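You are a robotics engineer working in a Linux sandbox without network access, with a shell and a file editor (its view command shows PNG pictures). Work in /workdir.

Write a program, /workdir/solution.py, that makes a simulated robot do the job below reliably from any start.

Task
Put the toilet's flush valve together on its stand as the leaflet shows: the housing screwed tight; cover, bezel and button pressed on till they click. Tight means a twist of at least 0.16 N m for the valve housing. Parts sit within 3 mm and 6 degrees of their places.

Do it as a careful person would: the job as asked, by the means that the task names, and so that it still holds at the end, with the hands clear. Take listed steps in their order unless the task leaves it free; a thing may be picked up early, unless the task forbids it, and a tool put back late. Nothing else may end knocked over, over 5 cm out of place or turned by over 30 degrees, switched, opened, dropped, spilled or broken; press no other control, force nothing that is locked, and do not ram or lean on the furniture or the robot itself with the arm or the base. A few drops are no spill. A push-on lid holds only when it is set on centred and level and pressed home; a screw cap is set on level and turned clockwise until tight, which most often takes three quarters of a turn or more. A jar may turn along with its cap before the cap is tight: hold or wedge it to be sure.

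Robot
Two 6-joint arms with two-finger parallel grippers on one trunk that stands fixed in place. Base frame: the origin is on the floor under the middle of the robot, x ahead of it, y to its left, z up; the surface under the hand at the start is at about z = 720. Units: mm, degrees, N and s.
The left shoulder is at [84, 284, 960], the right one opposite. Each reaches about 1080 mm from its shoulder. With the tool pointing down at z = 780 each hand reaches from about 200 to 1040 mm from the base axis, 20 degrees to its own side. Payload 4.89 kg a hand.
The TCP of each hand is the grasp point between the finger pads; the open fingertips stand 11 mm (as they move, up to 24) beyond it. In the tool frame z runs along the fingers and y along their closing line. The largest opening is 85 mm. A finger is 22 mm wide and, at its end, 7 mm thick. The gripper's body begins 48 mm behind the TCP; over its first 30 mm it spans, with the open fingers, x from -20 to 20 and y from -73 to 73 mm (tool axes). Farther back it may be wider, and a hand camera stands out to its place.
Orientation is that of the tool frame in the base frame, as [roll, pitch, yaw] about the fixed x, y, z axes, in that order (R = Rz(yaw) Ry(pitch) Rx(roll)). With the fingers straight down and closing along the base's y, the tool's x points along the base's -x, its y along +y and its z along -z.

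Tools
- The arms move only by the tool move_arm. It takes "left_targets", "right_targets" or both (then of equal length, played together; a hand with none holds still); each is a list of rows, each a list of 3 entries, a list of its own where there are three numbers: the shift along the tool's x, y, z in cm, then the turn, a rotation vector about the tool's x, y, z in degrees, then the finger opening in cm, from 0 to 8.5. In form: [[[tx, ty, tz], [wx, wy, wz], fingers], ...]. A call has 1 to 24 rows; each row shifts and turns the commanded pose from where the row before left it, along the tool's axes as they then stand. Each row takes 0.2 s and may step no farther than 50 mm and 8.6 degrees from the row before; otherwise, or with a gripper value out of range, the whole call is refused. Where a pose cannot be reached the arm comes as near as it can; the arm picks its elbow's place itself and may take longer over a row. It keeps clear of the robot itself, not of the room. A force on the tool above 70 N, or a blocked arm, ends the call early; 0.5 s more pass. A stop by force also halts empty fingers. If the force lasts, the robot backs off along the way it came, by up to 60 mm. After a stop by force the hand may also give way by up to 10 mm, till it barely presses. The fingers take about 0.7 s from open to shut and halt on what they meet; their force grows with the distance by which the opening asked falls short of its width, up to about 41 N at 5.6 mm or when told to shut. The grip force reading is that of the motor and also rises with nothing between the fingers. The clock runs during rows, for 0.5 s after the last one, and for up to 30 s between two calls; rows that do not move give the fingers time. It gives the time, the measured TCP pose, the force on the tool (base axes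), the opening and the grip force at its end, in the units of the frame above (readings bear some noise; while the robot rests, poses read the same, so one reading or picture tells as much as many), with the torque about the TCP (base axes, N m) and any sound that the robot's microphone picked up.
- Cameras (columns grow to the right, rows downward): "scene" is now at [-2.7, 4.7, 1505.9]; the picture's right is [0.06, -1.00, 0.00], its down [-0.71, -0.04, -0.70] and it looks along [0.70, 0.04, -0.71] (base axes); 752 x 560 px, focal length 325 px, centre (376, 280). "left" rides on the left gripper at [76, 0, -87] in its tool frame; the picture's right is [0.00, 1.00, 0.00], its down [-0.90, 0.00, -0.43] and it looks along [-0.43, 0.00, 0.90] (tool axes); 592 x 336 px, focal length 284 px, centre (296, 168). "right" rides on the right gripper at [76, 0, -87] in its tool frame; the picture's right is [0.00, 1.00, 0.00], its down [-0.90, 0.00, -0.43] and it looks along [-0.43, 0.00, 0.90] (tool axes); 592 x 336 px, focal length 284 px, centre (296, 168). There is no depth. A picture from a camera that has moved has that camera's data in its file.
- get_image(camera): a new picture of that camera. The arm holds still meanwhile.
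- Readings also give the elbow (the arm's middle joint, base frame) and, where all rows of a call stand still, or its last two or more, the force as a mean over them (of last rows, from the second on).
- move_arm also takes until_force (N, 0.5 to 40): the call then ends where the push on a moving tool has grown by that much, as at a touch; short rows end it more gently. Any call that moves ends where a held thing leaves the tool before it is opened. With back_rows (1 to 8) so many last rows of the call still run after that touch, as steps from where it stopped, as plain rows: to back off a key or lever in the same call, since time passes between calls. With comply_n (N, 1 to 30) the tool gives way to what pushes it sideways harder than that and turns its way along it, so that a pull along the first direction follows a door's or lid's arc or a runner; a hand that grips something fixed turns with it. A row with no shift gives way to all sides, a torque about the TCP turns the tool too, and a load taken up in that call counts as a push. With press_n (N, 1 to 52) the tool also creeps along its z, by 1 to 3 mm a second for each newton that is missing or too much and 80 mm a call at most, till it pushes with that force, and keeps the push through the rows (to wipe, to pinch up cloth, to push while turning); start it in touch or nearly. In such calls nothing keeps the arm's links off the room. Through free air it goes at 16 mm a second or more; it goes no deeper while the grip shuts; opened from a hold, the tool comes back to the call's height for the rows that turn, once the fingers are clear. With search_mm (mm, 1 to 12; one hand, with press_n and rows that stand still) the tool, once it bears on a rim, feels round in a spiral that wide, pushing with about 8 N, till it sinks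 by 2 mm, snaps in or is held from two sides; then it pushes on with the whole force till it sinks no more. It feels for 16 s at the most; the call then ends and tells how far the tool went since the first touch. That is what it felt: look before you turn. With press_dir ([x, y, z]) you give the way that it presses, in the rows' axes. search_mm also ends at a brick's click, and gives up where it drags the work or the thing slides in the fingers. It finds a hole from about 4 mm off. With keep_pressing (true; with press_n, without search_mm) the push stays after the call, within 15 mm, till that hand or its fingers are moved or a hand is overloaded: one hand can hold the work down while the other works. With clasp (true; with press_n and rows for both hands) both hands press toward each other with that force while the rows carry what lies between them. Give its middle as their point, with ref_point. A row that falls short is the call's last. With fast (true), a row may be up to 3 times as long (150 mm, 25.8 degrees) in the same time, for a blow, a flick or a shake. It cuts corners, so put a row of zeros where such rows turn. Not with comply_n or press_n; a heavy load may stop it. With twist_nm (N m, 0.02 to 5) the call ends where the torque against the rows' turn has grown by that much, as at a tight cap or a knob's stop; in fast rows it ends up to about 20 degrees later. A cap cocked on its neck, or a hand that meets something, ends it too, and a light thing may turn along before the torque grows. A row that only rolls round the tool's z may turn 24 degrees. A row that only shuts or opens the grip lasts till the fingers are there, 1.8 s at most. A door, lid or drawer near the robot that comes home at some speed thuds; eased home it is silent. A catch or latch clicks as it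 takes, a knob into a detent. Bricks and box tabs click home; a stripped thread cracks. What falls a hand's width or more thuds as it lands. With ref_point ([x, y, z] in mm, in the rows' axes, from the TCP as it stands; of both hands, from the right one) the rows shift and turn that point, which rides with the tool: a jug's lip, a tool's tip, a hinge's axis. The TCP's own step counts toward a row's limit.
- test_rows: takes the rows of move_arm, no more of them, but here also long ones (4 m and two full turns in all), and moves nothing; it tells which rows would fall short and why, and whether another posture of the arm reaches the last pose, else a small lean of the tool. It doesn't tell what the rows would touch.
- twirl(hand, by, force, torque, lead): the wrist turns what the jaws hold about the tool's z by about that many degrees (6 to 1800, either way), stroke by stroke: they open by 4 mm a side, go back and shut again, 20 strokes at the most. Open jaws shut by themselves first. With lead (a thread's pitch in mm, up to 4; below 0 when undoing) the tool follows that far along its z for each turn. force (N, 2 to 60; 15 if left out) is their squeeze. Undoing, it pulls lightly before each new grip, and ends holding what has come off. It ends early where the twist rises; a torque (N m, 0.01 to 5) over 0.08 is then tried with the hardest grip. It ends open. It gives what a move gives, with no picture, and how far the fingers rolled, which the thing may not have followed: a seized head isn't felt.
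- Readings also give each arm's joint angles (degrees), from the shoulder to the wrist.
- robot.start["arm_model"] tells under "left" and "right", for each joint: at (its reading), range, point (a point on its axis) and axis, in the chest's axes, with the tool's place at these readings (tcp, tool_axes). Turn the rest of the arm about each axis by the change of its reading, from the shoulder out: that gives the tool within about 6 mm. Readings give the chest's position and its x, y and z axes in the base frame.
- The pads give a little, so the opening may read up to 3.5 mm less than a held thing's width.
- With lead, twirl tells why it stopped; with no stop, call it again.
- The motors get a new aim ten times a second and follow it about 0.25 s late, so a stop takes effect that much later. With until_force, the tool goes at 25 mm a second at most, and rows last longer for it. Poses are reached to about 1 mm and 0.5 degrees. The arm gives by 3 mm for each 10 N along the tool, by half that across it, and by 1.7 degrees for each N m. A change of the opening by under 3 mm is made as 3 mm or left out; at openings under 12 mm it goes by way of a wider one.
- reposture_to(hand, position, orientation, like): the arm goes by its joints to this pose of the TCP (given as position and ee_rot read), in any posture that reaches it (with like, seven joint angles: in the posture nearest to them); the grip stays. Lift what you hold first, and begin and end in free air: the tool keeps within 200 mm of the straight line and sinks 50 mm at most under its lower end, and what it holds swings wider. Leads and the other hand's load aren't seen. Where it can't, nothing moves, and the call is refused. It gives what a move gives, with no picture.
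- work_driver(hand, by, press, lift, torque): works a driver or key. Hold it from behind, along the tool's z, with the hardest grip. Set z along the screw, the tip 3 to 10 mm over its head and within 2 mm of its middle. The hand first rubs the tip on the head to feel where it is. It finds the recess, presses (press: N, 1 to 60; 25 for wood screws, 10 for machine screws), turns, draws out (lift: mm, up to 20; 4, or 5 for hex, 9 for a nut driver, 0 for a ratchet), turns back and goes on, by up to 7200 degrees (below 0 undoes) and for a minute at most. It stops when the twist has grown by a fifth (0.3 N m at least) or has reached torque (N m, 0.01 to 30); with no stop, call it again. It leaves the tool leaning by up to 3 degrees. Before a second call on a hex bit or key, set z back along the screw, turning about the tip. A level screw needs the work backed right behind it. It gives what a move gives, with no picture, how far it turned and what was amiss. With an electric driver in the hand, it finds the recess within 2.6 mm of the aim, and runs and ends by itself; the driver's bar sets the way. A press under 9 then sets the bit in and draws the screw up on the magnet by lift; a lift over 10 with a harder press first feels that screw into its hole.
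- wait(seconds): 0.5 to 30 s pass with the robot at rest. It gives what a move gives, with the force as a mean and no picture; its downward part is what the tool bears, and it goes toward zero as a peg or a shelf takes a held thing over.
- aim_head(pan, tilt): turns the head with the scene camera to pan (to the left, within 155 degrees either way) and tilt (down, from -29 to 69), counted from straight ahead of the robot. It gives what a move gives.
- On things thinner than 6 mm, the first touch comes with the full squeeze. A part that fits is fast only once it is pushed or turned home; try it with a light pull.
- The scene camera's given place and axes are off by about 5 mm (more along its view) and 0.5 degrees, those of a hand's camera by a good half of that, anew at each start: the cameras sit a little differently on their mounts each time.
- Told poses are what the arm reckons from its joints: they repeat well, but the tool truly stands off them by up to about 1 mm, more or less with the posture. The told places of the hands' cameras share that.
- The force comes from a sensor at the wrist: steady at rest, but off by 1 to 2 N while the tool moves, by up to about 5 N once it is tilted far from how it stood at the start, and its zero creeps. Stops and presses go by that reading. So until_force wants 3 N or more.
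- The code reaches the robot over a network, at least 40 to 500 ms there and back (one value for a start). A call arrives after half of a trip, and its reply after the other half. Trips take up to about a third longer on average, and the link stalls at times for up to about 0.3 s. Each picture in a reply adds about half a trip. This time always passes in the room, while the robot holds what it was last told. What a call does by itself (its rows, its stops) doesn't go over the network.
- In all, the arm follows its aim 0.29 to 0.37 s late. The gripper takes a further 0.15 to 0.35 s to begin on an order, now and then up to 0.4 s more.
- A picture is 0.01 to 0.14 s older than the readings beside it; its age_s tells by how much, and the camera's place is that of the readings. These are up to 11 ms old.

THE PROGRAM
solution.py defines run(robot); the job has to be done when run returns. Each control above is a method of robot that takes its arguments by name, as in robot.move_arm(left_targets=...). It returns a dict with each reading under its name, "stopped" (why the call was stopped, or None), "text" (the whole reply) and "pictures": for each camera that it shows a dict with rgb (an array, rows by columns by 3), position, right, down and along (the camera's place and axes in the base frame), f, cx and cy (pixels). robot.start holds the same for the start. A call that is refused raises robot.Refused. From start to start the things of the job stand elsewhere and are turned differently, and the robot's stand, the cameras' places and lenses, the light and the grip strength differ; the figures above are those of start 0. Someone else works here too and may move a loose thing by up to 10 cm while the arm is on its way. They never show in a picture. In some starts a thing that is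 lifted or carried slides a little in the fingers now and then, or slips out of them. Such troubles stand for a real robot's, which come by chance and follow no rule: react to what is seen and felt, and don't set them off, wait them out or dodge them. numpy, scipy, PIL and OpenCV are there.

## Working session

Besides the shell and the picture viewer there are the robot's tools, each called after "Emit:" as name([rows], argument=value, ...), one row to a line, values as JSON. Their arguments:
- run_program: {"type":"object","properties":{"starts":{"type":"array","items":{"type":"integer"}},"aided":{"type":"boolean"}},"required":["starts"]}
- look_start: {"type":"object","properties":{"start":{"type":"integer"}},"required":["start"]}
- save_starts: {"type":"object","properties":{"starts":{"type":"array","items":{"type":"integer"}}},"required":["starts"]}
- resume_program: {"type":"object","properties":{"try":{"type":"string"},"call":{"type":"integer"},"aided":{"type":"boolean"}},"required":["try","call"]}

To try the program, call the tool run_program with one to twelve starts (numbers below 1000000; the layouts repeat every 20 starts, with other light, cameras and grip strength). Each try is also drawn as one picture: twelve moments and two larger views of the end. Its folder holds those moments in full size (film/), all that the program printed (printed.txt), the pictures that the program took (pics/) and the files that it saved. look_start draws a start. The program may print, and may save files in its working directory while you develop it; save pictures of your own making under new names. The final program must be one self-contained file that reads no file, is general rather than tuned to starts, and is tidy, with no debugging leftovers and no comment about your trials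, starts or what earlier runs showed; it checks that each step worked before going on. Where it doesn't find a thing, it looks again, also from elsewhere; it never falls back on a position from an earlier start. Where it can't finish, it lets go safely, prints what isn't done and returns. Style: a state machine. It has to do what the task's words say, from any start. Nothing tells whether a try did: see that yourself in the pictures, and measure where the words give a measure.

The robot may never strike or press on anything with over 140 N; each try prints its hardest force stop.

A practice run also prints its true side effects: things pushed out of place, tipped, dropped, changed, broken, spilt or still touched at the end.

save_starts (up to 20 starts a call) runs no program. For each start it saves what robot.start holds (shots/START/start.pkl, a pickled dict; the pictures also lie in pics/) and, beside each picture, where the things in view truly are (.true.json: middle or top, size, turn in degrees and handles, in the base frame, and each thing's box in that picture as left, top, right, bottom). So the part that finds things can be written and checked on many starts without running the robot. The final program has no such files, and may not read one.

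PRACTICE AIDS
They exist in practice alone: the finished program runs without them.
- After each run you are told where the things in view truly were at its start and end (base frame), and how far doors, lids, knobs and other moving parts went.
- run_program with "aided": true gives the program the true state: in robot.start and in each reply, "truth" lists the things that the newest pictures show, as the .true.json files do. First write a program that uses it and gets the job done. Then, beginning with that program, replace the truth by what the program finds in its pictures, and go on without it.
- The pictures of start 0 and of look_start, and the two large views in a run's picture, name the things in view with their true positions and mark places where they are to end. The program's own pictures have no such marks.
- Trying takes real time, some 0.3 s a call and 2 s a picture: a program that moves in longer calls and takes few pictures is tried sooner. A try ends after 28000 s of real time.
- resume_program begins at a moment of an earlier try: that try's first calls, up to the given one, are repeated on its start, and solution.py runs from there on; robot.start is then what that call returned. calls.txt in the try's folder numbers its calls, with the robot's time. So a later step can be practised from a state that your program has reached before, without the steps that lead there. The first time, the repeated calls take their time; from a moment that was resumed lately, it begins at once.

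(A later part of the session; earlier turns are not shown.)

Emit:
run_program(starts=[16,24,25,26,27,28,29,30], aided=true)

```text
start 16: the program ran to its end; ended at 1826 s after 681 calls; force stops 0; side effects: none; picture: runs/028_start16/film.png
truly, at the start (base frame, mm): valve stand middle [635.0, -80.0, 732.0], turned -90.0 degrees; valve seat middle [725.0, 90.0, 752.0], turned -90.0 degrees; rubber seal middle [620.0, 90.0, 739.0], turned -90.0 degrees; valve piston middle [737.0, -240.0, 787.0], turned -90.0 degrees; valve float middle [725.0, 190.0, 744.0], turned -90.0 degrees; spacer ring middle [620.0, 190.0, 735.0], turned -90.0 degrees; valve housing middle [739.0, -364.0, 758.0], turned -90.0 degrees; valve cover middle [611.0, -364.0, 744.0], turned -90.0 degrees; button bezel middle [611.0, -236.0, 742.0], turned -90.0 degrees; flush button middle [675.0, -296.0, 738.0], turned -90.0 degrees; seal board middle [675.0, 140.0, 728.0], turned -90.0 degrees; housing board middle [675.0, -300.0, 734.0], turned -90.0 degrees; small towel middle [937.0, 385.0, 742.0], its own corners [[907.0, 383.0, 723.0], [821.0, 321.0, 751.0], [868.0, 346.0, 779.0], [1025.0, 513.0, 728.0]], 26% lying open
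truly, at the end (base frame, mm): valve stand middle [635.0, -79.0, 732.0], turned -92.0 degrees; valve seat middle [635.0, -79.0, 757.0], turned -94.0 degrees; valve piston middle [636.0, -79.0, 821.0], turned -105.0 degrees; spacer ring middle [636.0, -79.0, 852.0], turned -90.0 degrees; valve housing middle [635.0, -79.0, 793.0], turned 83.0 degrees; valve cover middle [635.0, -79.0, 831.0], turned -90.0 degrees; button bezel middle [636.0, -79.0, 879.0], turned -1.0 degrees; flush button middle [897.0, -439.0, 729.0], turned 41.0 degrees; housing board middle [700.0, -333.0, 734.0], turned -80.0 degrees; seal board middle [675.0, 140.0, 728.0], turned -90.0 degrees
carry: forced drop
valve seat: slipped out of the fingers
valve seat: fitted
carry: forced drop
rubber seal: slipped out of the fingers
rubber seal: fitted
carry: forced drop
valve piston: slipped out of the fingers
valve piston: fitted
carry: forced drop
valve housing: slipped out of the fingers
valve housing: tight at 0.77 N m
valve housing: fitted
carry: forced drop
valve float: slipped out of the fingers
valve float: fitted
carry: forced drop
valve cover: slipped out of the fingers
valve cover: clicked
valve cover: fitted
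carry: forced drop
spacer ring: slipped out of the fingers
spacer ring: fitted
carry: forced drop
button bezel: slipped out of the fingers
button bezel: clicked
button bezel: fitted
carry: forced drop
flush button: slipped out of the fingers
Not done: flush button

start 24: the program ran to its end; ended at 1033 s after 260 calls; force stops 0; side effects: none; picture: runs/028_start24/film.png
truly, at the start (base frame, mm): valve stand middle [685.0, -30.0, 732.0], turned -90.0 degrees; valve seat middle [775.0, 140.0, 752.0], turned -90.0 degrees; rubber seal middle [670.0, 140.0, 739.0], turned -90.0 degrees; valve piston middle [787.0, -190.0, 787.0], turned -90.0 degrees; valve float middle [775.0, 240.0, 744.0], turned -90.0 degrees; spacer ring middle [670.0, 240.0, 735.0], turned -90.0 degrees; valve housing middle [789.0, -314.0, 758.0], turned -90.0 degrees; valve cover middle [661.0, -314.0, 744.0], turned -90.0 degrees; button bezel middle [661.0, -186.0, 742.0], turned -90.0 degrees; flush button middle [725.0, -246.0, 738.0], turned -90.0 degrees; seal board middle [725.0, 190.0, 728.0], turned -90.0 degrees; housing board middle [725.0, -250.0, 734.0], turned -90.0 degrees; small towel middle [987.0, 435.0, 742.0], its own corners [[957.0, 433.0, 723.0], [871.0, 371.0, 751.0], [918.0, 396.0, 779.0], [1075.0, 563.0, 728.0]], 26% lying open; flush valve leaflet middle [1008.0, -11.0, 853.0], turned -93.0 degrees
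truly, at the end (base frame, mm): valve stand middle [685.0, -30.0, 732.0], turned -90.0 degrees; valve seat middle [883.0, 44.0, 749.0], turned -113.0 degrees; rubber seal middle [670.0, 140.0, 739.0], turned -90.0 degrees; valve piston middle [787.0, -190.0, 787.0], turned -90.0 degrees; valve float middle [775.0, 240.0, 744.0], turned -90.0 degrees; spacer ring middle [670.0, 240.0, 735.0], turned -90.0 degrees; valve housing middle [789.0, -314.0, 758.0], turned -90.0 degrees; valve cover middle [661.0, -314.0, 744.0], turned -90.0 degrees; button bezel middle [661.0, -186.0, 742.0], turned -90.0 degrees; flush button middle [725.0, -246.0, 738.0], turned -90.0 degrees; housing board middle [725.0, -250.0, 734.0], turned -90.0 degrees; seal board middle [725.0, 190.0, 728.0], turned -90.0 degrees
carry: forced drop
valve seat: slipped out of the fingers
Not done: valve seat, rubber seal, valve piston, valve housing, valve float, valve cover, spacer ring, button bezel, flush button

start 25: the program ran to its end; ended at 1413 s after 532 calls; force stops 0; side effects: none; picture: runs/028_start25/film.png
truly, at the start (base frame, mm): valve stand middle [735.0, 20.0, 732.0], turned -90.0 degrees; valve seat middle [825.0, 190.0, 752.0], turned -90.0 degrees; rubber seal middle [720.0, 190.0, 739.0], turned -90.0 degrees; valve piston middle [837.0, -140.0, 787.0], turned -90.0 degrees; valve float middle [825.0, 290.0, 744.0], turned -90.0 degrees; spacer ring middle [720.0, 290.0, 735.0], turned -90.0 degrees; valve housing middle [839.0, -264.0, 758.0], turned -90.0 degrees; valve cover middle [711.0, -264.0, 744.0], turned -90.0 degrees; button bezel middle [711.0, -136.0, 742.0], turned -90.0 degrees; flush button middle [775.0, -196.0, 738.0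], turned -90.0 degrees; housing board middle [775.0, -200.0, 734.0], turned -90.0 degrees; seal board middle [775.0, 240.0, 728.0], turned -90.0 degrees
truly, at the end (base frame, mm): valve stand middle [735.0, 20.0, 732.0], turned -90.0 degrees; valve seat middle [736.0, 20.0, 757.0], turned -90.0 degrees; valve piston middle [737.0, 20.0, 820.0], turned 11.0 degrees; spacer ring middle [736.0, 20.0, 852.0], turned -107.0 degrees; valve housing middle [736.0, 20.0, 793.0], turned -92.0 degrees; valve cover middle [736.0, 20.0, 831.0], turned -119.0 degrees; button bezel middle [737.0, 20.0, 879.0], turned -92.0 degrees; flush button middle [737.0, 20.0, 892.0], turned -76.0 degrees; seal board middle [775.0, 240.0, 728.0], turned -90.0 degrees; housing board middle [775.0, -200.0, 734.0], turned -90.0 degrees
carry: forced drop
valve seat: slipped out of the fingers
valve seat: fitted
carry: forced drop
rubber seal: slipped out of the fingers
rubber seal: fitted
carry: forced drop
valve piston: slipped out of the fingers
grip: the right hand cannot reach [772. -70. 804.]
valve piston: fitted
carry: forced drop
valve housing: slipped out of the fingers
valve housing: tight at 0.28 N m
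valve housing: fitted
carry: forced drop
valve float: slipped out of the fingers
valve float: fitted
carry: forced drop
valve cover: slipped out of the fingers
valve cover: clicked
valve cover: fitted
carry: forced drop
spacer ring: slipped out of the fingers
spacer ring: fitted
carry: forced drop
button bezel: slipped out of the fingers
button bezel: clicked
button bezel: fitted
carry: forced drop
flush button: slipped out of the fingers
flush button: clicked
flush button: fitted
The flush valve is put together.

start 26: the program ran to its end; ended at 1754 s after 714 calls; force stops 0; side effects: none; picture: runs/028_start26/film.png
truly, at the start (base frame, mm): valve stand middle [635.0, -80.0, 732.0], turned -90.0 degrees; valve seat middle [725.0, 90.0, 752.0], turned -90.0 degrees; rubber seal middle [620.0, 90.0, 739.0], turned -90.0 degrees; valve piston middle [737.0, -240.0, 787.0], turned -90.0 degrees; valve float middle [725.0, 190.0, 744.0], turned -90.0 degrees; spacer ring middle [620.0, 190.0, 735.0], turned -90.0 degrees; valve housing middle [739.0, -364.0, 758.0], turned -90.0 degrees; valve cover middle [611.0, -364.0, 744.0], turned -90.0 degrees; button bezel middle [611.0, -236.0, 742.0], turned -90.0 degrees; flush button middle [675.0, -296.0, 738.0], turned -90.0 degrees; housing board middle [675.0, -300.0, 734.0], turned -90.0 degrees; seal board middle [675.0, 140.0, 728.0], turned -90.0 degrees; small towel middle [937.0, 385.0, 742.0], its own corners [[907.0, 383.0, 723.0], [821.0, 321.0, 751.0], [868.0, 346.0, 779.0], [1025.0, 513.0, 728.0]], 26% lying open
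truly, at the end (base frame, mm): valve stand middle [635.0, -81.0, 732.0], turned -90.0 degrees; valve seat middle [635.0, -81.0, 757.0], turned -151.0 degrees; valve piston middle [635.0, -80.0, 820.0], turned -100.0 degrees; spacer ring middle [635.0, -80.0, 852.0], turned -90.0 degrees; valve housing middle [635.0, -81.0, 793.0], turned 107.0 degrees; valve cover middle [635.0, -81.0, 831.0], turned -80.0 degrees; button bezel middle [635.0, -80.0, 879.0], turned 1.0 degrees; flush button middle [635.0, -80.0, 892.0], turned -91.0 degrees; housing board middle [675.0, -300.0, 734.0], turned -90.0 degrees; seal board middle [675.0, 140.0, 728.0], turned -90.0 degrees
carry: forced drop
valve seat: slipped out of the fingers
valve seat: fitted
carry: forced drop
rubber seal: slipped out of the fingers
grip: the right hand cannot reach [663.  27. 813.]
set_down: stopped in row 3 (right hand): the held thing left the tool; the commanded pose is now the measured one
rubber seal: slipped out of the fingers
grip: the right hand cannot reach [664.  25. 813.]
rubber seal: fitted
carry: forced drop
valve piston: slipped out of the fingers
valve piston: fitted
carry: forced drop
valve housing: slipped out of the fingers
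valve housing: tight at 0.28 N m
valve housing: fitted
carry: forced drop
valve float: slipped out of the fingers
valve float: fitted
carry: forced drop
valve cover: slipped out of the fingers
valve cover: clicked
valve cover: fitted
carry: forced drop
spacer ring: slipped out of the fingers
spacer ring: fitted
carry: forced drop
button bezel: slipped out of the fingers
button bezel: clicked
button bezel: fitted
carry: forced drop
flush button: slipped out of the fingers
flush button: clicked
flush button: fitted
The flush valve is put together.

start 27: the program ran to its end; ended at 1065 s after 443 calls; force stops 0; side effects: none; picture: runs/028_start27/film.png
truly, at the start (base frame, mm): valve stand middle [735.0, 20.0, 732.0], turned -90.0 degrees; valve seat middle [825.0, 190.0, 752.0], turned -90.0 degrees; rubber seal middle [720.0, 190.0, 739.0], turned -90.0 degrees; valve piston middle [837.0, -140.0, 787.0], turned -90.0 degrees; valve float middle [825.0, 290.0, 744.0], turned -90.0 degrees; spacer ring middle [720.0, 290.0, 735.0], turned -90.0 degrees; valve housing middle [839.0, -264.0, 758.0], turned -90.0 degrees; valve cover middle [711.0, -264.0, 744.0], turned -90.0 degrees; button bezel middle [711.0, -136.0, 742.0], turned -90.0 degrees; flush button middle [775.0, -196.0, 738.0], turned -90.0 degrees; seal board middle [775.0, 240.0, 728.0], turned -90.0 degrees; housing board middle [775.0, -200.0, 734.0], turned -90.0 degrees
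truly, at the end (base frame, mm): valve stand middle [735.0, 20.0, 732.0], turned -90.0 degrees; valve seat middle [735.0, 20.0, 757.0], turned 149.0 degrees; valve piston middle [736.0, 20.0, 820.0], turned -168.0 degrees; spacer ring middle [736.0, 20.0, 852.0], turned -100.0 degrees; valve housing middle [735.0, 20.0, 793.0], turned -164.0 degrees; valve cover middle [735.0, 20.0, 831.0], turned -93.0 degrees; button bezel middle [736.0, 20.0, 879.0], turned -169.0 degrees; flush button middle [736.0, 20.0, 892.0], turned -90.0 degrees; seal board middle [775.0, 240.0, 728.0], turned -90.0 degrees; housing board middle [775.0, -200.0, 734.0], turned -90.0 degrees
carry: forced drop
valve seat: slipped out of the fingers
valve seat: fitted
carry: forced drop
rubber seal: slipped out of the fingers
rubber seal: fitted
carry: forced drop
set_down: the right hand has met something
valve piston: fitted
carry: forced drop
valve housing: slipped out of the fingers
valve housing: tight at 0.32 N m
valve housing: fitted
carry: forced drop
valve float: slipped out of the fingers
valve float: fitted
carry: forced drop
valve cover: slipped out of the fingers
valve cover: clicked
valve cover: fitted
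carry: forced drop
spacer ring: slipped out of the fingers
spacer ring: fitted
carry: forced drop
button bezel: clicked
button bezel: fitted
carry: forced drop
flush button: slipped out of the fingers
flush button: clicked
flush button: fitted
The flush valve is put together.

start 28: the program ran to its end; ended at 1501 s after 591 calls; force stops 0; side effects: none; picture: runs/028_start28/film.png
truly, at the start (base frame, mm): valve stand middle [635.0, 120.0, 732.0], turned -90.0 degrees; valve seat middle [727.0, 294.0, 752.0], turned -89.0 degrees; rubber seal middle [622.0, 293.0, 739.0], turned -89.0 degrees; valve piston middle [737.0, -40.0, 787.0], turned -90.0 degrees; valve float middle [725.0, 394.0, 744.0], turned -89.0 degrees; spacer ring middle [620.0, 393.0, 735.0], turned -89.0 degrees; valve housing middle [739.0, -164.0, 758.0], turned -90.0 degrees; valve cover middle [611.0, -164.0, 744.0], turned -90.0 degrees; button bezel middle [611.0, -36.0, 742.0], turned -90.0 degrees; flush button middle [675.0, -96.0, 738.0], turned -90.0 degrees; housing board middle [675.0, -100.0, 734.0], turned -90.0 degrees; seal board middle [676.0, 343.0, 728.0], turned -89.0 degrees
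truly, at the end (base frame, mm): valve stand middle [635.0, 120.0, 732.0], turned -90.0 degrees; valve seat middle [635.0, 120.0, 757.0], turned -32.0 degrees; spacer ring middle [635.0, 120.0, 852.0], turned -89.0 degrees; valve housing middle [635.0, 120.0, 793.0], turned 96.0 degrees; valve cover middle [635.0, 120.0, 831.0], turned 25.0 degrees; button bezel middle [636.0, 120.0, 879.0], turned -27.0 degrees; flush button middle [636.0, 120.0, 892.0], turned 100.0 degrees; seal board middle [676.0, 343.0, 728.0], turned -89.0 degrees
carry: forced drop
valve seat: slipped out of the fingers
valve seat: fitted
carry: forced drop
rubber seal: slipped out of the fingers
rubber seal: fitted
carry: forced drop
set_down: the left hand has met something
valve piston: fitted
carry: forced drop
valve housing: slipped out of the fingers
valve housing: tight at 0.28 N m
valve housing: fitted
carry: forced drop
valve float: slipped out of the fingers
valve float: fitted
carry: forced drop
valve cover: slipped out of the fingers
grip: the left hand cannot reach [ 685. -120.  800.]
valve cover: clicked
valve cover: fitted
carry: forced drop
spacer ring: slipped out of the fingers
spacer ring: fitted
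carry: forced drop
button bezel: slipped out of the fingers
button bezel: clicked
button bezel: fitted
carry: forced drop
flush button: slipped out of the fingers
set_down: stopped in row 17 (left hand): the held thing left the tool; the commanded pose is now the measured one
flush button: slipped out of the fingers
flush button: clicked
flush button: fitted
The flush valve is put together.

start 29: the program ran to its end; ended at 1975 s after 589 calls; force stops 0; side effects: none; picture: runs/028_start29/film.png
truly, at the start (base frame, mm): valve stand middle [666.0, 120.0, 732.0], turned -88.0 degrees; valve seat middle [775.0, 290.0, 752.0], turned -90.0 degrees; rubber seal middle [670.0, 290.0, 739.0], turned -90.0 degrees; valve piston middle [787.0, -40.0, 787.0], turned -90.0 degrees; valve float middle [775.0, 390.0, 744.0], turned -90.0 degrees; spacer ring middle [670.0, 390.0, 735.0], turned -90.0 degrees; valve housing middle [789.0, -164.0, 758.0], turned -90.0 degrees; valve cover middle [661.0, -164.0, 744.0], turned -90.0 degrees; button bezel middle [661.0, -36.0, 742.0], turned -90.0 degrees; flush button middle [725.0, -96.0, 738.0], turned -90.0 degrees; seal board middle [725.0, 340.0, 728.0], turned -90.0 degrees; housing board middle [725.0, -100.0, 734.0], turned -90.0 degrees
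truly, at the end (base frame, mm): valve stand middle [666.0, 120.0, 732.0], turned -88.0 degrees; valve seat middle [666.0, 120.0, 757.0], turned -28.0 degrees; rubber seal middle [667.0, 120.0, 779.0], turned -128.0 degrees; valve piston middle [667.0, 120.0, 821.0], turned -98.0 degrees; valve float middle [775.0, 390.0, 744.0], turned -90.0 degrees; spacer ring middle [670.0, 390.0, 735.0], turned -90.0 degrees; valve housing middle [869.0, 67.0, 749.0], turned -39.0 degrees; valve cover middle [661.0, -164.0, 744.0], turned -90.0 degrees; button bezel middle [661.0, -36.0, 742.0], turned -90.0 degrees; flush button middle [721.0, -102.0, 738.0], turned -89.0 degrees; seal board middle [725.0, 340.0, 728.0], turned -90.0 degrees
carry: forced drop
valve seat: slipped out of the fingers
valve seat: fitted
carry: forced drop
rubber seal: slipped out of the fingers
rubber seal: fitted
carry: forced drop
valve piston: slipped out of the fingers
valve piston: fitted
carry: forced drop
valve housing: slipped out of the fingers
Not done: valve housing, valve float, valve cover, spacer ring, button bezel, flush button

start 30: the program ran to its end; ended at 1006 s after 428 calls; force stops 0; side effects: none; picture: runs/028_start30/film.png
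truly, at the start (base frame, mm): valve stand middle [685.0, 20.0, 732.0], turned -90.0 degrees; valve seat middle [775.0, 190.0, 752.0], turned -90.0 degrees; rubber seal middle [670.0, 190.0, 739.0], turned -90.0 degrees; valve piston middle [787.0, -140.0, 787.0], turned -90.0 degrees; valve float middle [775.0, 290.0, 744.0], turned -90.0 degrees; spacer ring middle [670.0, 290.0, 735.0], turned -90.0 degrees; valve housing middle [789.0, -264.0, 758.0], turned -90.0 degrees; valve cover middle [661.0, -264.0, 744.0], turned -90.0 degrees; button bezel middle [661.0, -136.0, 742.0], turned -90.0 degrees; flush button middle [725.0, -196.0, 738.0], turned -90.0 degrees; housing board middle [725.0, -200.0, 734.0], turned -90.0 degrees; seal board middle [725.0, 240.0, 728.0], turned -90.0 degrees; small towel middle [987.0, 485.0, 742.0], its own corners [[957.0, 483.0, 723.0], [871.0, 421.0, 751.0], [918.0, 446.0, 779.0], [1075.0, 613.0, 728.0]], 26% lying open
truly, at the end (base frame, mm): valve stand middle [685.0, 20.0, 732.0], turned -90.0 degrees; valve seat middle [685.0, 20.0, 757.0], turned -31.0 degrees; valve piston middle [686.0, 20.0, 820.0], turned -97.0 degrees; spacer ring middle [686.0, 20.0, 852.0], turned -94.0 degrees; valve housing middle [685.0, 20.0, 793.0], turned 95.0 degrees; valve cover middle [685.0, 20.0, 831.0], turned -94.0 degrees; button bezel middle [686.0, 20.0, 879.0], turned -4.0 degrees; flush button middle [686.0, 20.0, 892.0], turned -99.0 degrees; seal board middle [725.0, 240.0, 728.0], turned -90.0 degrees; housing board middle [725.0, -200.0, 734.0], turned -90.0 degrees
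carry: forced drop
valve seat: slipped out of the fingers
grip: the left hand cannot reach [809.  87. 802.]
valve seat: fitted
carry: forced drop
rubber seal: slipped out of the fingers
rubber seal: fitted
carry: forced drop
valve piston: fitted
carry: forced drop
valve housing: slipped out of the fingers
valve housing: tight at 0.29 N m
valve housing: fitted
carry: forced drop
valve float: slipped out of the fingers
valve float: fitted
carry: forced drop
valve cover: slipped out of the fingers
valve cover: clicked
valve cover: fitted
carry: forced drop
spacer ring: slipped out of the fingers
spacer ring: fitted
carry: forced drop
button bezel: clicked
button bezel: fitted
carry: forced drop
flush button: slipped out of the fingers
flush button: clicked
flush button: fitted
The flush valve is put together.
```

```bash
cd /workdir; ls; wc -l src/*; cat build.sh; cat src/a_geo.py src/b_parts.py
```

```text
build.sh
dev
pics
runs
shots
solution.py
src
src_020
src_024
start0
  196 src/a_geo.py
   82 src/b_parts.py
  269 src/c_vis.py
  148 src/d_hand.py
  576 src/e_job.py
 1271 total
#!/bin/bash
# usage: build.sh [dev] [extra file]
cd /workdir
cat src/a_geo.py src/b_parts.py src/c_vis.py src/d_hand.py src/e_job.py > solution.py
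if [ "$1" = dev ]; then cat dev/dbg.py $2 >> solution.py; fi
python3 -c "exec(open('solution.py').read())" && wc -l solution.py
"""Puts the toilet's flush valve together on its stand.

The hand cameras find the stand and the parts by matching their known outlines with the edges in a
picture. A state machine then takes the parts in the leaflet's order: seek, grip, carry, insert,
screw or press home, check. Lengths are in mm, angles in degrees, forces in N, twists in N m.
"""
import math
from collections import Counter
from dataclasses import dataclass
from enum import Enum, auto
from itertools import product

import cv2
import numpy as np
from scipy.spatial.transform import Rotation

TABLE = 720.0
BOARD = TABLE + 9.0
UP = np.array([0.0, 0.0, 1.0])
FINGERS_DOWN = np.diag([-1.0, 1.0, -1.0])


# ---------------------------------------------------------------------------------------- geometry

def turn(vector):
    """Rotation matrix of a rotation vector."""
    return Rotation.from_rotvec(np.asarray(vector, float), degrees=True).as_matrix()


def turn_of(R):
    """Rotation vector of a rotation matrix."""
    return Rotation.from_matrix(R).as_rotvec(degrees=True)


def arc(start, end):
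    """The shortest rotation vector that takes one direction to another."""
    side = np.cross(start, end)
    size = np.linalg.norm(side)
    return side / max(size, 1e-9) * math.degrees(math.atan2(size, start @ end))


def attitude(yaw, lean=(0, 0, 0)):
    """The tool's axes with the fingers down, turned by a yaw and then leant over."""
    return turn(lean) @ turn(yaw * UP) @ FINGERS_DOWN


def yaw_and_lean(R):
    """The inverse of attitude."""
    lean = arc(UP, -R[:, 2])
    flat = turn(lean).T @ R @ FINGERS_DOWN
    return math.degrees(math.atan2(flat[1, 0], flat[0, 0])), lean


def gap(a, b):
    """Distance of two places, seen from above."""
    return math.hypot(a[0] - b[0], a[1] - b[1])


def at_height(place, z):
    return np.array([place[0], place[1], z], float)


def slab(start, ray, low, high):
    """Where along rays a coordinate enters and leaves a range."""
    ray = np.where(np.abs(ray) < 1e-9, 1e-9, ray)
    a, b = (low - start) / ray, (high - start) / ray
    return np.minimum(a, b), np.maximum(a, b)


class Pose:
    """A place and an orientation."""

    def __init__(self, place, R=None):
        self.place = np.array(place, float)
        self.R = np.eye(3) if R is None else R

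    def __matmul__(self, other):
        return Pose(self.outer(other.place), self.R @ other.R)

    def inverse(self):
        return Pose(-self.place @ self.R, self.R.T)

    def outer(self, points):
        return points @ self.R.T + self.place

    def inner(self, points):
        return (points - self.place) @ self.R

    def shifted(self, shift):
        return Pose(self.place + shift, self.R)

    def turned(self, vector, pivot):
        R = turn(vector)
        return Pose(pivot + R @ (self.place - pivot), R @ self.R)

    @property
    def axis(self):
        return self.R[:, 2]

    @property
    def tilt(self):
        return math.degrees(math.acos(np.clip(self.R[2, 2], -1, 1)))

    @property
    def yaw(self):
        return yaw_and_lean(self.R @ FINGERS_DOWN)[0]


def circle(radius, z, count):
    """Points and tangents round the z axis."""
    a = np.linspace(0, 2 * np.pi, count, endpoint=False) + 0.05
    return np.c_[radius * np.cos(a), radius * np.sin(a), np.full(count, z)], np.c_[-np.sin(a), np.cos(a), 0 * a]


class Shape:
    """A body round the z axis, with its foot at z = 0, as a camera sees it.

    tubes and nuts are its round and six-sided pieces (inner and outer radius, bottom, top); circles and
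    hexagons are its sharp edges (radius, height); faces are circles on its plain faces, for the colour."""

    FLATS = np.array([[0.0, 1.0, 0.0], [0.866, 0.5, 0.0], [0.866, -0.5, 0.0]])

    def __init__(self, tint, tubes, circles, faces, nuts=(), hexagons=(), chrome=False):
        self.tint, self.tubes, self.nuts, self.chrome = tint, tubes, nuts, chrome
        self.radius = max(piece[1] for piece in [*tubes, *nuts])
        self.height = max(piece[3] for piece in [*tubes, *nuts])
        self.middle = UP * self.height / 2
        lines = [circle(r, z, int(np.clip(3 * r, 30, 120))) for r, z in circles]
        along = np.linspace(-0.5, 0.5, 12)
        for flat, z in hexagons:
            for side in range(6):
                R = turn(60 * side * UP)
                lines.append((np.c_[along * flat, np.full(12, flat), np.full(12, z)] @ R.T, np.tile(R[:, 0], (12, 1))))
        self.lines = lines
        self.faces = np.vstack([circle(r, z, 12)[0] for r, z in faces])
        self.hull = np.vstack([circle(piece[1] * scale, z, 24)[0] for pieces, scale in ((tubes, 1.0), (nuts, 1.15))
                               for piece in pieces for z in np.linspace(*piece[2:], 2 + int(piece[3] - piece[2]) // 15)])

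    def hides(self, points, eye):
        """Which of the points the body hides from an eye; all in the body's frame."""
        ray = eye - points
        points = points + ray / np.linalg.norm(ray, axis=1, keepdims=True)
        hidden = np.zeros(len(points), bool)
        a = (ray[:, :2] ** 2).sum(1) + 1e-9
        nearest = -(points[:, :2] * ray[:, :2]).sum(1) / a
        miss = ((points[:, :2] + nearest[:, None] * ray[:, :2]) ** 2).sum(1)
        for k, (inner, outer, bottom, top) in enumerate([*self.tubes, *self.nuts]):
            is_round = k < len(self.tubes)
            if is_round:
                half = np.sqrt(np.maximum((outer - 0.3) ** 2 - miss, 0) / a)
                spans = [(nearest - half, nearest + half)]
            else:
                spans = [slab(points @ n, ray @ n, 0.3 - outer, outer - 0.3) for n in self.FLATS]
            spans.append(slab(points[:, 2], ray[:, 2], bottom + 0.2, top - 0.2))
            enter = np.maximum(np.max([span[0] for span in spans], 0), 0)
            leave = np.minimum(np.min([span[1] for span in spans], 0), 1)
            ends = points + np.stack([enter, leave])[..., None] * ray
            off_axis = np.hypot(ends[..., 0], ends[..., 1]) if is_round else np.abs(ends @ self.FLATS.T).max(-1)
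            hidden |= (enter < leave) & ((off_axis.max(0) > inner + 0.3) | (inner == 0))
        return hidden

    def mirrors_the_bench(self, pose):
        """Chrome on its side does, and then shows neither its colour nor all of its edges."""
        return self.chrome and abs(pose.axis[2]) < 0.8

    def skin(self, pose, eye):
        """Points in the base frame at which an eye sees the body's own colour."""
        seen = ~self.hides(self.faces, pose.inner(eye)) & (not self.mirrors_the_bench(pose))
        return pose.outer(self.faces[seen])

    def edges(self, eye):
        """Points and tangents of the edges and silhouettes that an eye sees; all in the body's frame.

        Edges that fall on one another count once."""
        lines = list(self.lines)
        reach, bearing = math.hypot(eye[0], eye[1]), math.atan2(eye[1], eye[0])
        for _, r, bottom, top in self.tubes:
            if top - bottom > 9 and r + 3 < reach:
                z = np.arange(bottom + 1.5, top - 1.0, 2.5)
                for a in (bearing - math.acos(r / reach), bearing + math.acos(r / reach)):
                    lines.append((np.c_[0 * z + r * math.cos(a), 0 * z + r * math.sin(a), z], np.tile(UP, (len(z), 1))))
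        points, tangents = np.vstack([line[0] for line in lines]), np.vstack([line[1] for line in lines])
        seen = np.flatnonzero(~self.hides(points, eye))
        rays = points[seen] - eye
        cells = np.round(rays / np.linalg.norm(rays, axis=1, keepdims=True) * np.linalg.norm(eye - self.middle) / 2)
        seen = np.sort(seen[np.unique(cells @ (1, 1e3, 1e6), return_index=True)[1]])
        return points[seen], tangents[seen]

    def span(self, pose):
        """The lowest and the highest z of the body at a pose."""
        rise, slope = pose.axis[2], math.hypot(*pose.axis[:2])
        heights = [z * rise + sign * piece[1] * slope
                   for piece in [*self.tubes, *self.nuts] for z in piece[2:] for sign in (-1, 1)]
        return pose.place[2] + min(heights), pose.place[2] + max(heights)


# --------------------------------------------------------------------------------------- the valve

# Colours as ranges of log red/green, log blue/green and log brightness, all against the mat's.
TINTS = {
    "slate": ((-0.17, 0.22, -1.2), (0.17, 0.48, 1.0)),
    "grey": ((0.10, -0.04, -1.2), (0.36, 0.27, 2.0)),
    "white": ((0.10, -0.04, -0.3), (0.36, 0.22, 2.0)),
    "blue": ((-2.0, 0.40, -2.0), (0.15, 2.0, 2.0)),
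    "green": ((-2.0, -2.0, -2.0), (0.10, -0.18, 2.0)),
    "red": ((0.65, -2.0, -2.0), (3.0, 0.5, 2.0)),
}

STAND = Shape("slate", tubes=[(0, 70, 0, 13.5)], circles=[(69.7, 13.5), (70, 0)], faces=[(50, 14), (62, 14)],
              nuts=[(28.9, 36, 13, 22.5), (30.4, 36, 22.5, 24)],
              hexagons=[(36, 24), (30.4, 24), (28.9, 22.5), (36, 14), (28.9, 14)])
# With parts in its socket, the stand is best measured by its rim alone.
STAND_RIM = Shape("slate", tubes=[(0, 70, 0, 13.5)], circles=[(69.7, 13.5), (70, 0)], faces=[(50, 14), (62, 14)])


@dataclass(frozen=True)
class Part:
    name: str
    shape: Shape
    home: float             # height of its foot in the finished valve
    touch: float            # height of its foot where lowering it ends
    width: float            # what the jaws close on
    tip: float              # height of the fingertips over its foot
    waist: float            # height over its foot at which it is taken crosswise
    stored: float = BOARD   # height of its foot where it is laid out
    off_centre: float = 0   # a soft ring is taken by its wall
    reversible: bool = False
    finish: str = ""        # "screw" or "click"
    press: tuple = ()       # opening of the fingers that press it home, and the height where they bear


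SEAT = Part("valve seat", Shape(
    "grey", tubes=[(0, 23, 14, 27), (0, 29, 27, 30), (12, 25, 30, 41), (12, 23.6, 41, 42.4), (12, 14.2, 42, 46.2)],
    circles=[(12, 46.2), (14, 46.2), (23.6, 42.4), (25, 40.8), (29, 29.8)], faces=[(19, 42.4), (20, 0), (25, 36)],
    nuts=[(0, 28, 0, 14)], hexagons=[(28, 0), (28, 14)]),
    home=TABLE + 14, touch=TABLE + 14, width=58, tip=16, waist=28.5)
SEAL = Part("rubber seal", Shape(
    "red", tubes=[(15.7, 22.8, 0, 5)], circles=[(22.7, 4.9), (15.8, 4.7), (22.8, 0.2), (15.7, 0.2)],
    faces=[(19.2, 5), (19.2, 0)]),
    home=TABLE + 56.6, touch=TABLE + 58.8, width=12, tip=1.2, waist=2.5, stored=TABLE + 17,
    off_centre=17, reversible=True)
PISTON = Part("valve piston", Shape(
    "white", tubes=[(0, 11, 2, 16), (0, 22, 16, 18.8), (0, 11, 18.8, 100), (0, 8, 100, 109.5), (0, 6.2, 109, 111.2)],
    circles=[(22.1, 18.7), (22, 16), (11, 19.2), (11, 100), (8, 109.4), (6.2, 111.2), (8, 0)],
    faces=[(17, 18.8), (17, 16), (11, 45), (11, 80), (3, 111.2)]),
    home=TABLE + 45.6, touch=TABLE + 45.8, width=22, tip=66, waist=55, stored=TABLE + 12)
HOUSING = Part("valve housing", Shape(
    "white", tubes=[(26, 29, 0, 42), (11.6, 29, 42, 44.2), (23, 29, 44, 52), (23, 26, 52, 58.2)],
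    circles=[(23, 58.1), (25.6, 58.1), (29, 51.8), (11.6, 44.3), (23.1, 44.2), (29.1, 0.3), (26, 0)],
    faces=[(17, 44.2), (24.3, 58.2), (29, 38), (29, 6)]),
    home=TABLE + 44, touch=TABLE + 50, width=58, tip=44, waist=28, finish="screw")
FLOAT = Part("valve float", Shape(
    "blue", tubes=[(11.6, 22, 0, 28.6), (13.2, 21.8, 28, 30)],
    circles=[(21.7, 30), (13.2, 30.1), (11.6, 28.6), (22, 0.2), (11.6, 0)], faces=[(17.5, 30), (17, 0), (22, 15)]),
    home=TABLE + 88, touch=TABLE + 88, width=44, tip=18, waist=15, reversible=True)
COVER = Part("valve cover", Shape(
    "grey", tubes=[(27, 30, 0, 27.2), (11.6, 30, 27, 30)],
    circles=[(29.8, 29.8), (11.6, 30.1), (30, 0.3), (27, 0), (26.8, 27), (13.3, 27)],
    faces=[(17, 30), (25, 30), (30, 15), (20, 27)]),
    home=TABLE + 96, touch=TABLE + 97.5, width=60, tip=11, waist=16, finish="click", press=(34, 30))
RING = Part("spacer ring", Shape(
    "green", tubes=[(11.5, 18.7, 0, 11), (12.4, 18.5, 10.5, 12)],
    circles=[(18.4, 11.9), (12.4, 12.1), (11.4, 11), (18.8, 0.3), (11.5, 0.3)], faces=[(15.4, 12), (15.2, 0), (18.7, 6)]),
    home=TABLE + 126, touch=TABLE + 126, width=38, tip=2.5, waist=6, reversible=True)
BEZEL = Part("button bezel", Shape(
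    "grey", tubes=[(7.6, 14, 0, 13), (0, 26, 13, 16.5), (20.4, 26, 16, 24.8), (21.8, 25.8, 24, 26)],
    circles=[(25.7, 25.8), (21.8, 26), (20.4, 24.8), (26, 13), (13.8, 0.5), (7.6, 0.2)],
    faces=[(8, 16.5), (23.7, 26), (20, 13)], chrome=True),
    home=TABLE + 146, touch=TABLE + 147.2, width=52, tip=8, waist=19, finish="click", press=(0, 16))
BUTTON = Part("flush button", Shape(
    "grey", tubes=[(0, 20, 0, 17.8), (0, 19, 17, 19)],
    circles=[(19.5, 18.5), (10, 19.1), (8.5, 19), (19.8, 0.3)],
    faces=[(4, 19), (14.5, 19), (12, 0)], chrome=True),
    home=TABLE + 162, touch=TABLE + 163.2, width=40, tip=11, waist=10, finish="click", press=(0, 19))

LEAFLET = (SEAT, SEAL, PISTON, HOUSING, FLOAT, COVER, RING, BEZEL, BUTTON)
```

```bash
cd /workdir; cat src/c_vis.py
```

```text
# ------------------------------------------------------------------------------------------ vision

def sample(image, uv):
    """Bilinear samples of an image at pixel places of any shape (..., 2)."""
    flat = uv.reshape(-1, 2).astype(np.float32)
    count = len(flat)
    flat = np.concatenate([flat, np.zeros((512 - count % 512, 2), np.float32)]).reshape(-1, 512, 2)
    out = cv2.remap(image, flat, None, cv2.INTER_LINEAR, borderMode=cv2.BORDER_CONSTANT)
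    return out.reshape(-1, *image.shape[2:])[:count].reshape(*uv.shape[:-1], *image.shape[2:])


def tip_reach(opening):
    """How far the fingertips stand beyond the TCP at an opening."""
    return math.sqrt(57.15 ** 2 - (opening / 2 - 5.5) ** 2) - 32.55


def finger_boxes(opening):
    """Opposite corners, in the tool's frame, of boxes round the fingers and their links."""
    half, tip = opening / 2, tip_reach(opening)
    boxes = np.array([[(-12.5, half - 1, tip - 39), (12.5, half + 14, tip + 1.5)],
                      [(-19, half + 1, -75), (19, half + 36, tip - 36)]])
    return np.concatenate([boxes, boxes * [1, -1, 1]])


class View:
    """A picture of a hand's camera, with its colours and edges and the place of the fingers in it."""

    def __init__(self, picture, tool, opening, mount):
        self.told = Pose(picture["position"], np.c_[picture["right"], picture["down"], picture["along"]])
        self.f = picture["f"]
        self.middle = np.array([picture["cx"], picture["cy"]]) - 0.5
        self.tool, self.opening = tool, opening
        self.remount(mount)
        rgb = picture["rgb"].astype(np.float32)
        self.size = np.array(rgb.shape[1::-1])

        colour = cv2.GaussianBlur(rgb, (0, 0), 1.0) + 4.0
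        greenish = colour[(colour[..., 1] > colour[..., 0]) & (colour[..., 1] > 1.05 * colour[..., 2])]
        level = np.log(colour / np.median(greenish if len(greenish) else colour.reshape(-1, 3), 0))
        shade = np.dstack([level[..., 0] - level[..., 1], level[..., 2] - level[..., 1], level.mean(2)])
        self.tints = {name: ((shade > low) & (shade < high)).all(2).astype(np.float32)
                      for name, (low, high) in TINTS.items()}

        tone = cv2.GaussianBlur(np.sqrt(rgb * (100.0 / max(np.median(rgb), 20.0)) + 12.0), (0, 0), 0.8)
        self.du = cv2.Sobel(tone, cv2.CV_32F, 1, 0, scale=1 / 8)
        self.dv = cv2.Sobel(tone, cv2.CV_32F, 0, 1, scale=1 / 8)
        uu, vv, uv = (self.du ** 2).sum(2), (self.dv ** 2).sum(2), (self.du * self.dv).sum(2)
        self.grain = max(float(np.sqrt(np.quantile(uu + vv, 0.3))), 0.02)
        lines = np.dstack([uu - vv, 2 * uv]) / (uu + vv + (4.0 * self.grain) ** 2)[..., None]
        self.lines = cv2.GaussianBlur(lines, (0, 0), 1.0)

    def remount(self, mount):
        """Corrects the told camera by a shift and a turn in its own axes."""
        self.camera = self.told @ Pose(mount[:3], turn(mount[3:]))
        self.eye = self.camera.place

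    def project(self, points):
        q = self.camera.inner(points)
        return self.middle + self.f * q[..., :2] / np.maximum(q[..., 2:], 1.0)

    def normals(self, points, tangents):
        d = self.project(points + 0.3 * tangents) - self.project(points)
        d /= np.linalg.norm(d, axis=-1, keepdims=True) + 1e-9
        return np.stack([-d[..., 1], d[..., 0]], -1)

    def shows(self, points, screens=()):
        """Which points lie within the picture, behind neither the fingers nor the screens (shape, pose)."""
        uv = self.project(points)
        free = ((uv > 3) & (uv < self.size - 4)).all(-1)
        eye = self.tool.inner(self.eye)
        ray = self.tool.inner(points) - eye
        for box in finger_boxes(self.opening):
            enter, leave = slab(eye, ray, *box)
            free &= enter.max(-1) >= np.minimum(leave.min(-1), 1.0)
        for shape, pose in screens:
            free &= ~shape.hides(pose.inner(points), pose.inner(self.eye))
        return free

    def outline(self, shape, pose, screens=()):
        """The edges of a shape that the picture shows, in the shape's frame, and their share of all."""
        points, tangents = shape.edges(pose.inner(self.eye))
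        free = self.shows(pose.outer(points), screens)
        return points[free], tangents[free], free.mean()

    def nearest_edges(self, uv, normals, reach):
        """For each place, the way along its normal to an edge of like direction, and that edge's weight."""
        steps = np.arange(-reach - 0.5, reach + 0.51, 0.5)
        at = uv[:, None] + steps[None, :, None] * normals[:, None]
        du, dv = sample(self.du, at), sample(self.dv, at)
        nu, nv = normals[:, 0, None, None], normals[:, 1, None, None]
        across = np.linalg.norm(du * nu + dv * nv, axis=-1)
        along = np.linalg.norm(du * nv - dv * nu, axis=-1)
        mid, before, after = across[:, 1:-1], across[:, :-2], across[:, 2:]
        peak = (mid >= before) & (mid > after) & (mid > 2.0 * along[:, 1:-1]) & (mid > 2.2 * self.grain)
        strength = peak * mid / (mid + 6.0 * self.grain)
        best = (strength * np.exp(-(steps[1:-1] / reach) ** 2)).argmax(1)
        i = np.arange(len(uv))
        a, b, c = before[i, best], mid[i, best], after[i, best]
        shift = 0.25 * (a - c) / np.minimum(a - 2 * b + c, -1e-6)
        return steps[1:-1][best] + np.clip(shift, -0.25, 0.25), strength[i, best]

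    def merit(self, shape, pose, screens=()):
        """How well edges and colour bear out that the shape stands at a pose, from 0 to 1."""
        points, tangents, share = self.outline(shape, pose, screens)
        skin = shape.skin(pose, self.eye)
        skin = skin[self.shows(skin, screens)]
        if len(points) < 30:
            return 0.0
        points = pose.outer(points)
        way, weight = self.nearest_edges(self.project(points), self.normals(points, tangents @ pose.R.T), 1.5)
        colour = sample(self.tints[shape.tint], self.project(skin)).mean() if len(skin) else 1.0
        met = np.mean((weight > 0) & (np.abs(way) < 1.1)) / (0.85 if shape.mirrors_the_bench(pose) else 1.0)
        return min(1.0, met) * min(1.0, colour / 0.5) * min(1.0, share / 0.35)

    def on_paper(self, shape, middle):
        """Whether paper lies all round a thing, as it does round the leaflet's drawings."""
        ring = circle(shape.radius + 12, 0, 24)[0] + middle
        return sample(self.tints["white"], self.project(ring)).mean() > 0.55

    def patches(self, shape, things):
        """Places on the bench with the most edges in a shape's colour, apart from things (shape, pose)."""
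        busy = np.linalg.norm(self.lines, axis=2) * cv2.dilate(self.tints[shape.tint], np.ones((3, 3)))
        for other, pose in things:
            outline = cv2.convexHull(self.project(pose.outer(other.hull)).astype(np.int32))
            cv2.fillConvexPoly(busy, outline, 0)
            cv2.polylines(busy, [outline], True, 0, 5)
        level = BOARD + min(shape.radius, shape.height / 2)
        size = self.f * max(shape.radius, shape.height / 3) / (self.eye[2] - level)
        busy = cv2.GaussianBlur(busy, (0, 0), 0.8 * size)
        rows, columns = np.nonzero((busy == cv2.dilate(busy, np.ones((int(size),) * 2))) & (busy > 0.03))
        rays = np.c_[(np.c_[columns, rows] - self.middle) / self.f, np.ones(len(rows))] @ self.camera.R.T
        places = (self.eye + rays * (level - self.eye[2]) / rays[:, 2:])[np.argsort(-busy[rows, columns])]
        return [place for place in places if gap(place, self.eye) < 330 and self.shows(place)]

    def scores(self, shape, R, places):
        """A quick, tolerant merit for many neighbouring places of a shape, all with one orientation."""
        centre = Pose(places.mean(0), R)
        skin = shape.skin(centre, self.eye) - centre.place
        colour = np.ones(len(places))
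        if len(skin):
            colour = sample(self.tints[shape.tint], self.project(places[:, None] + skin)).mean(1)
        scores = np.zeros(len(places))
        likely = colour > 0.3
        if likely.any():
            points, tangents = (part[::3] @ R.T for part in shape.edges(centre.inner(self.eye)))
            nu, nv = self.normals(centre.place + points, tangents).T
            lines = sample(self.lines, self.project(places[likely, None] + points))
            agreement = (lines[..., 0] * (nu ** 2 - nv ** 2) + lines[..., 1] * 2 * nu * nv).mean(1)
            scores[likely] = agreement * np.minimum(1.0, colour[likely] / 0.5)
        return scores


def settle(outlines, spread, first_reach):
    """Fits small unknowns, of about the given spread, so that outlines fall on the pictures' edges.

    outlines(x) gives a list of (view, points, tangents) in the base frame. Edges are sought within a
    reach in pixels that narrows from round to round."""
    spread = np.array(spread, float)
    x = np.zeros(len(spread))
    for reach in [*range(first_reach, 4, -2), 4, 3, 2, 1.5, 1.5]:
        targets = []
        for view, points, tangents in outlines(x):
            uv, normals = view.project(points), view.normals(points, tangents)
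            way, weight = view.nearest_edges(uv, normals, reach)
            targets.append((uv + way[:, None] * normals, normals, weight))
        weight = np.concatenate([target[2] for target in targets])

        def misses(y):
            return np.concatenate([((view.project(points) - goal) * normals).sum(1)
                                   for (view, points, _), (goal, normals, _) in zip(outlines(y), targets)])

        miss = misses(x)
        slope = np.stack([(misses(x + 0.01 * e) - miss) / 0.01 for e in np.eye(len(x))], 1)
        step = np.zeros(len(x))
        for _ in range(4):
            w = weight / (1 + ((miss + slope @ step) / (0.3 * reach)) ** 2)
            step = -np.linalg.solve(slope.T @ (slope * w[:, None]) + np.diag(spread ** -2.0),
                                    slope.T @ (w * miss) + x / spread ** 2)
        x = x + step
    return x


# Spreads for fit: shifts along three axes, then turns about them. IN_THE_JAWS is in the tool's axes.
ON_A_LEVEL = (4, 4, 0.01, 0.01, 0.01, 4)
UPRIGHT = (4, 4, 2, 0.01, 0.01, 4)
NEARLY_UPRIGHT = (4, 4, 2, 2, 2, 4)
ANYHOW = (6, 6, 6, 8, 8, 8)
IN_THE_JAWS = (3, 1, 2, 0.5, 3, 2)


def fit(views, shape, pose, spread, screens=(), reach=4):
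    """Refines a pose of a shape in one or more pictures. Gives the pose and its merit."""
    edges = [view.outline(shape, pose, screens)[:2] for view in views]
    pivot, axes = pose.outer(shape.middle), views[0].tool.R if spread is IN_THE_JAWS else np.eye(3)

    def moved(x):
        return pose.turned(axes @ x[3:], pivot).shifted(axes @ x[:3])

    def outlines(x):
        trial = moved(x)
        return [(view, trial.outer(points), tangents @ trial.R.T) for view, (points, tangents) in zip(views, edges)]

    found = moved(settle(outlines, spread, reach))
    return found, np.mean([view.merit(shape, found, screens) for view in views])


def peaks(view, shape, guesses, reach):
    """Slides each guessed pose over its level, up to reach either way. Gives likely poses, the best first."""
    found = []
    for guess in guesses:
        step = 1.7 * (view.eye[2] - guess.outer(shape.middle)[2]) / view.f
        line = np.arange(-math.ceil(reach / step), math.ceil(reach / step) + 1) * step
        places = guess.place + np.stack(np.meshgrid(line, line, [0.0]), -1).reshape(-1, 3)
        places = places[view.shows(places + guess.R @ shape.middle)]
        tiles = np.round((places - guess.place) / 50) @ [1, 1000, 0]
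        for tile in np.unique(tiles):
            near = places[tiles == tile]
            scores = view.scores(shape, guess.R, near)
            if scores.max() > 0.1:
                found.append((scores.max(), Pose(near[scores.argmax()], guess.R)))
    return [pose for _, pose in sorted(found, key=lambda peak: -peak[0])]


def scan(view, shape, guesses, reach, spread, screens=(), count=3):
    """Finds a shape near guessed poses. Gives (pose, merit) pairs, the best first."""
    finds = [fit([view], shape, pose, spread, screens) for pose in peaks(view, shape, guesses, reach)[:count]]
    return sorted(finds, key=lambda find: -find[1])


def yawed(shape, place, R=np.eye(3)):
    """Poses of a shape at a place, turned about its axis in all the ways that look different."""
    return [Pose(place, R @ turn(yaw * UP)) for yaw in (range(-30, 30, 10) if shape.nuts else [0])]


def flipped(shape, pose):
    """The pose of a shape that is turned end for end."""
    return pose.turned(180 * pose.R[:, 0], pose.outer(shape.middle))


def tumbled(shape, middle):
    """Poses of a shape about its middle, with its axis pointing every way."""
    pitch = min(15.0, 900 / shape.height)
    poses = []
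    for tilt in np.linspace(0, 180, round(180 / pitch) + 1):
        count = max(1, round(360 / pitch * math.sin(math.radians(tilt))))
        for k in range(count):
            R = turn(360 * k / count * UP) @ turn([tilt, 0, 0])
            poses.append(Pose(middle - R @ shape.middle, R))
    return poses


def scan_tumbled(views, shape, middles, screens, count=8):
    """Finds a shape in any orientation near one of some places. Gives (pose, merit) pairs.

    Those come first that account for the most edges."""
    def evidence(find):
        return (find[1] - 0.35) * sum(len(view.outline(shape, find[0], screens)[0]) for view in views)

    guesses = [pose for middle in middles for pose in tumbled(shape, middle)]
    finds = []
    for view in views:
        for pose in peaks(view, shape, guesses, 20)[:count]:
            pose = fit([view], shape, pose, ANYHOW, screens, 6)[0]
            pose = max(yawed(shape, pose.place, pose.R), key=lambda turned: view.merit(shape, turned, screens))
            finds.append(fit(views, shape, fit(views, shape, pose, ANYHOW, screens, 8)[0], ANYHOW, screens))
    finds += [fit(views, shape, flipped(shape, pose), ANYHOW, screens) for pose, _ in sorted(finds, key=evidence)[-2:]]
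    return sorted(finds, key=evidence, reverse=True)
```

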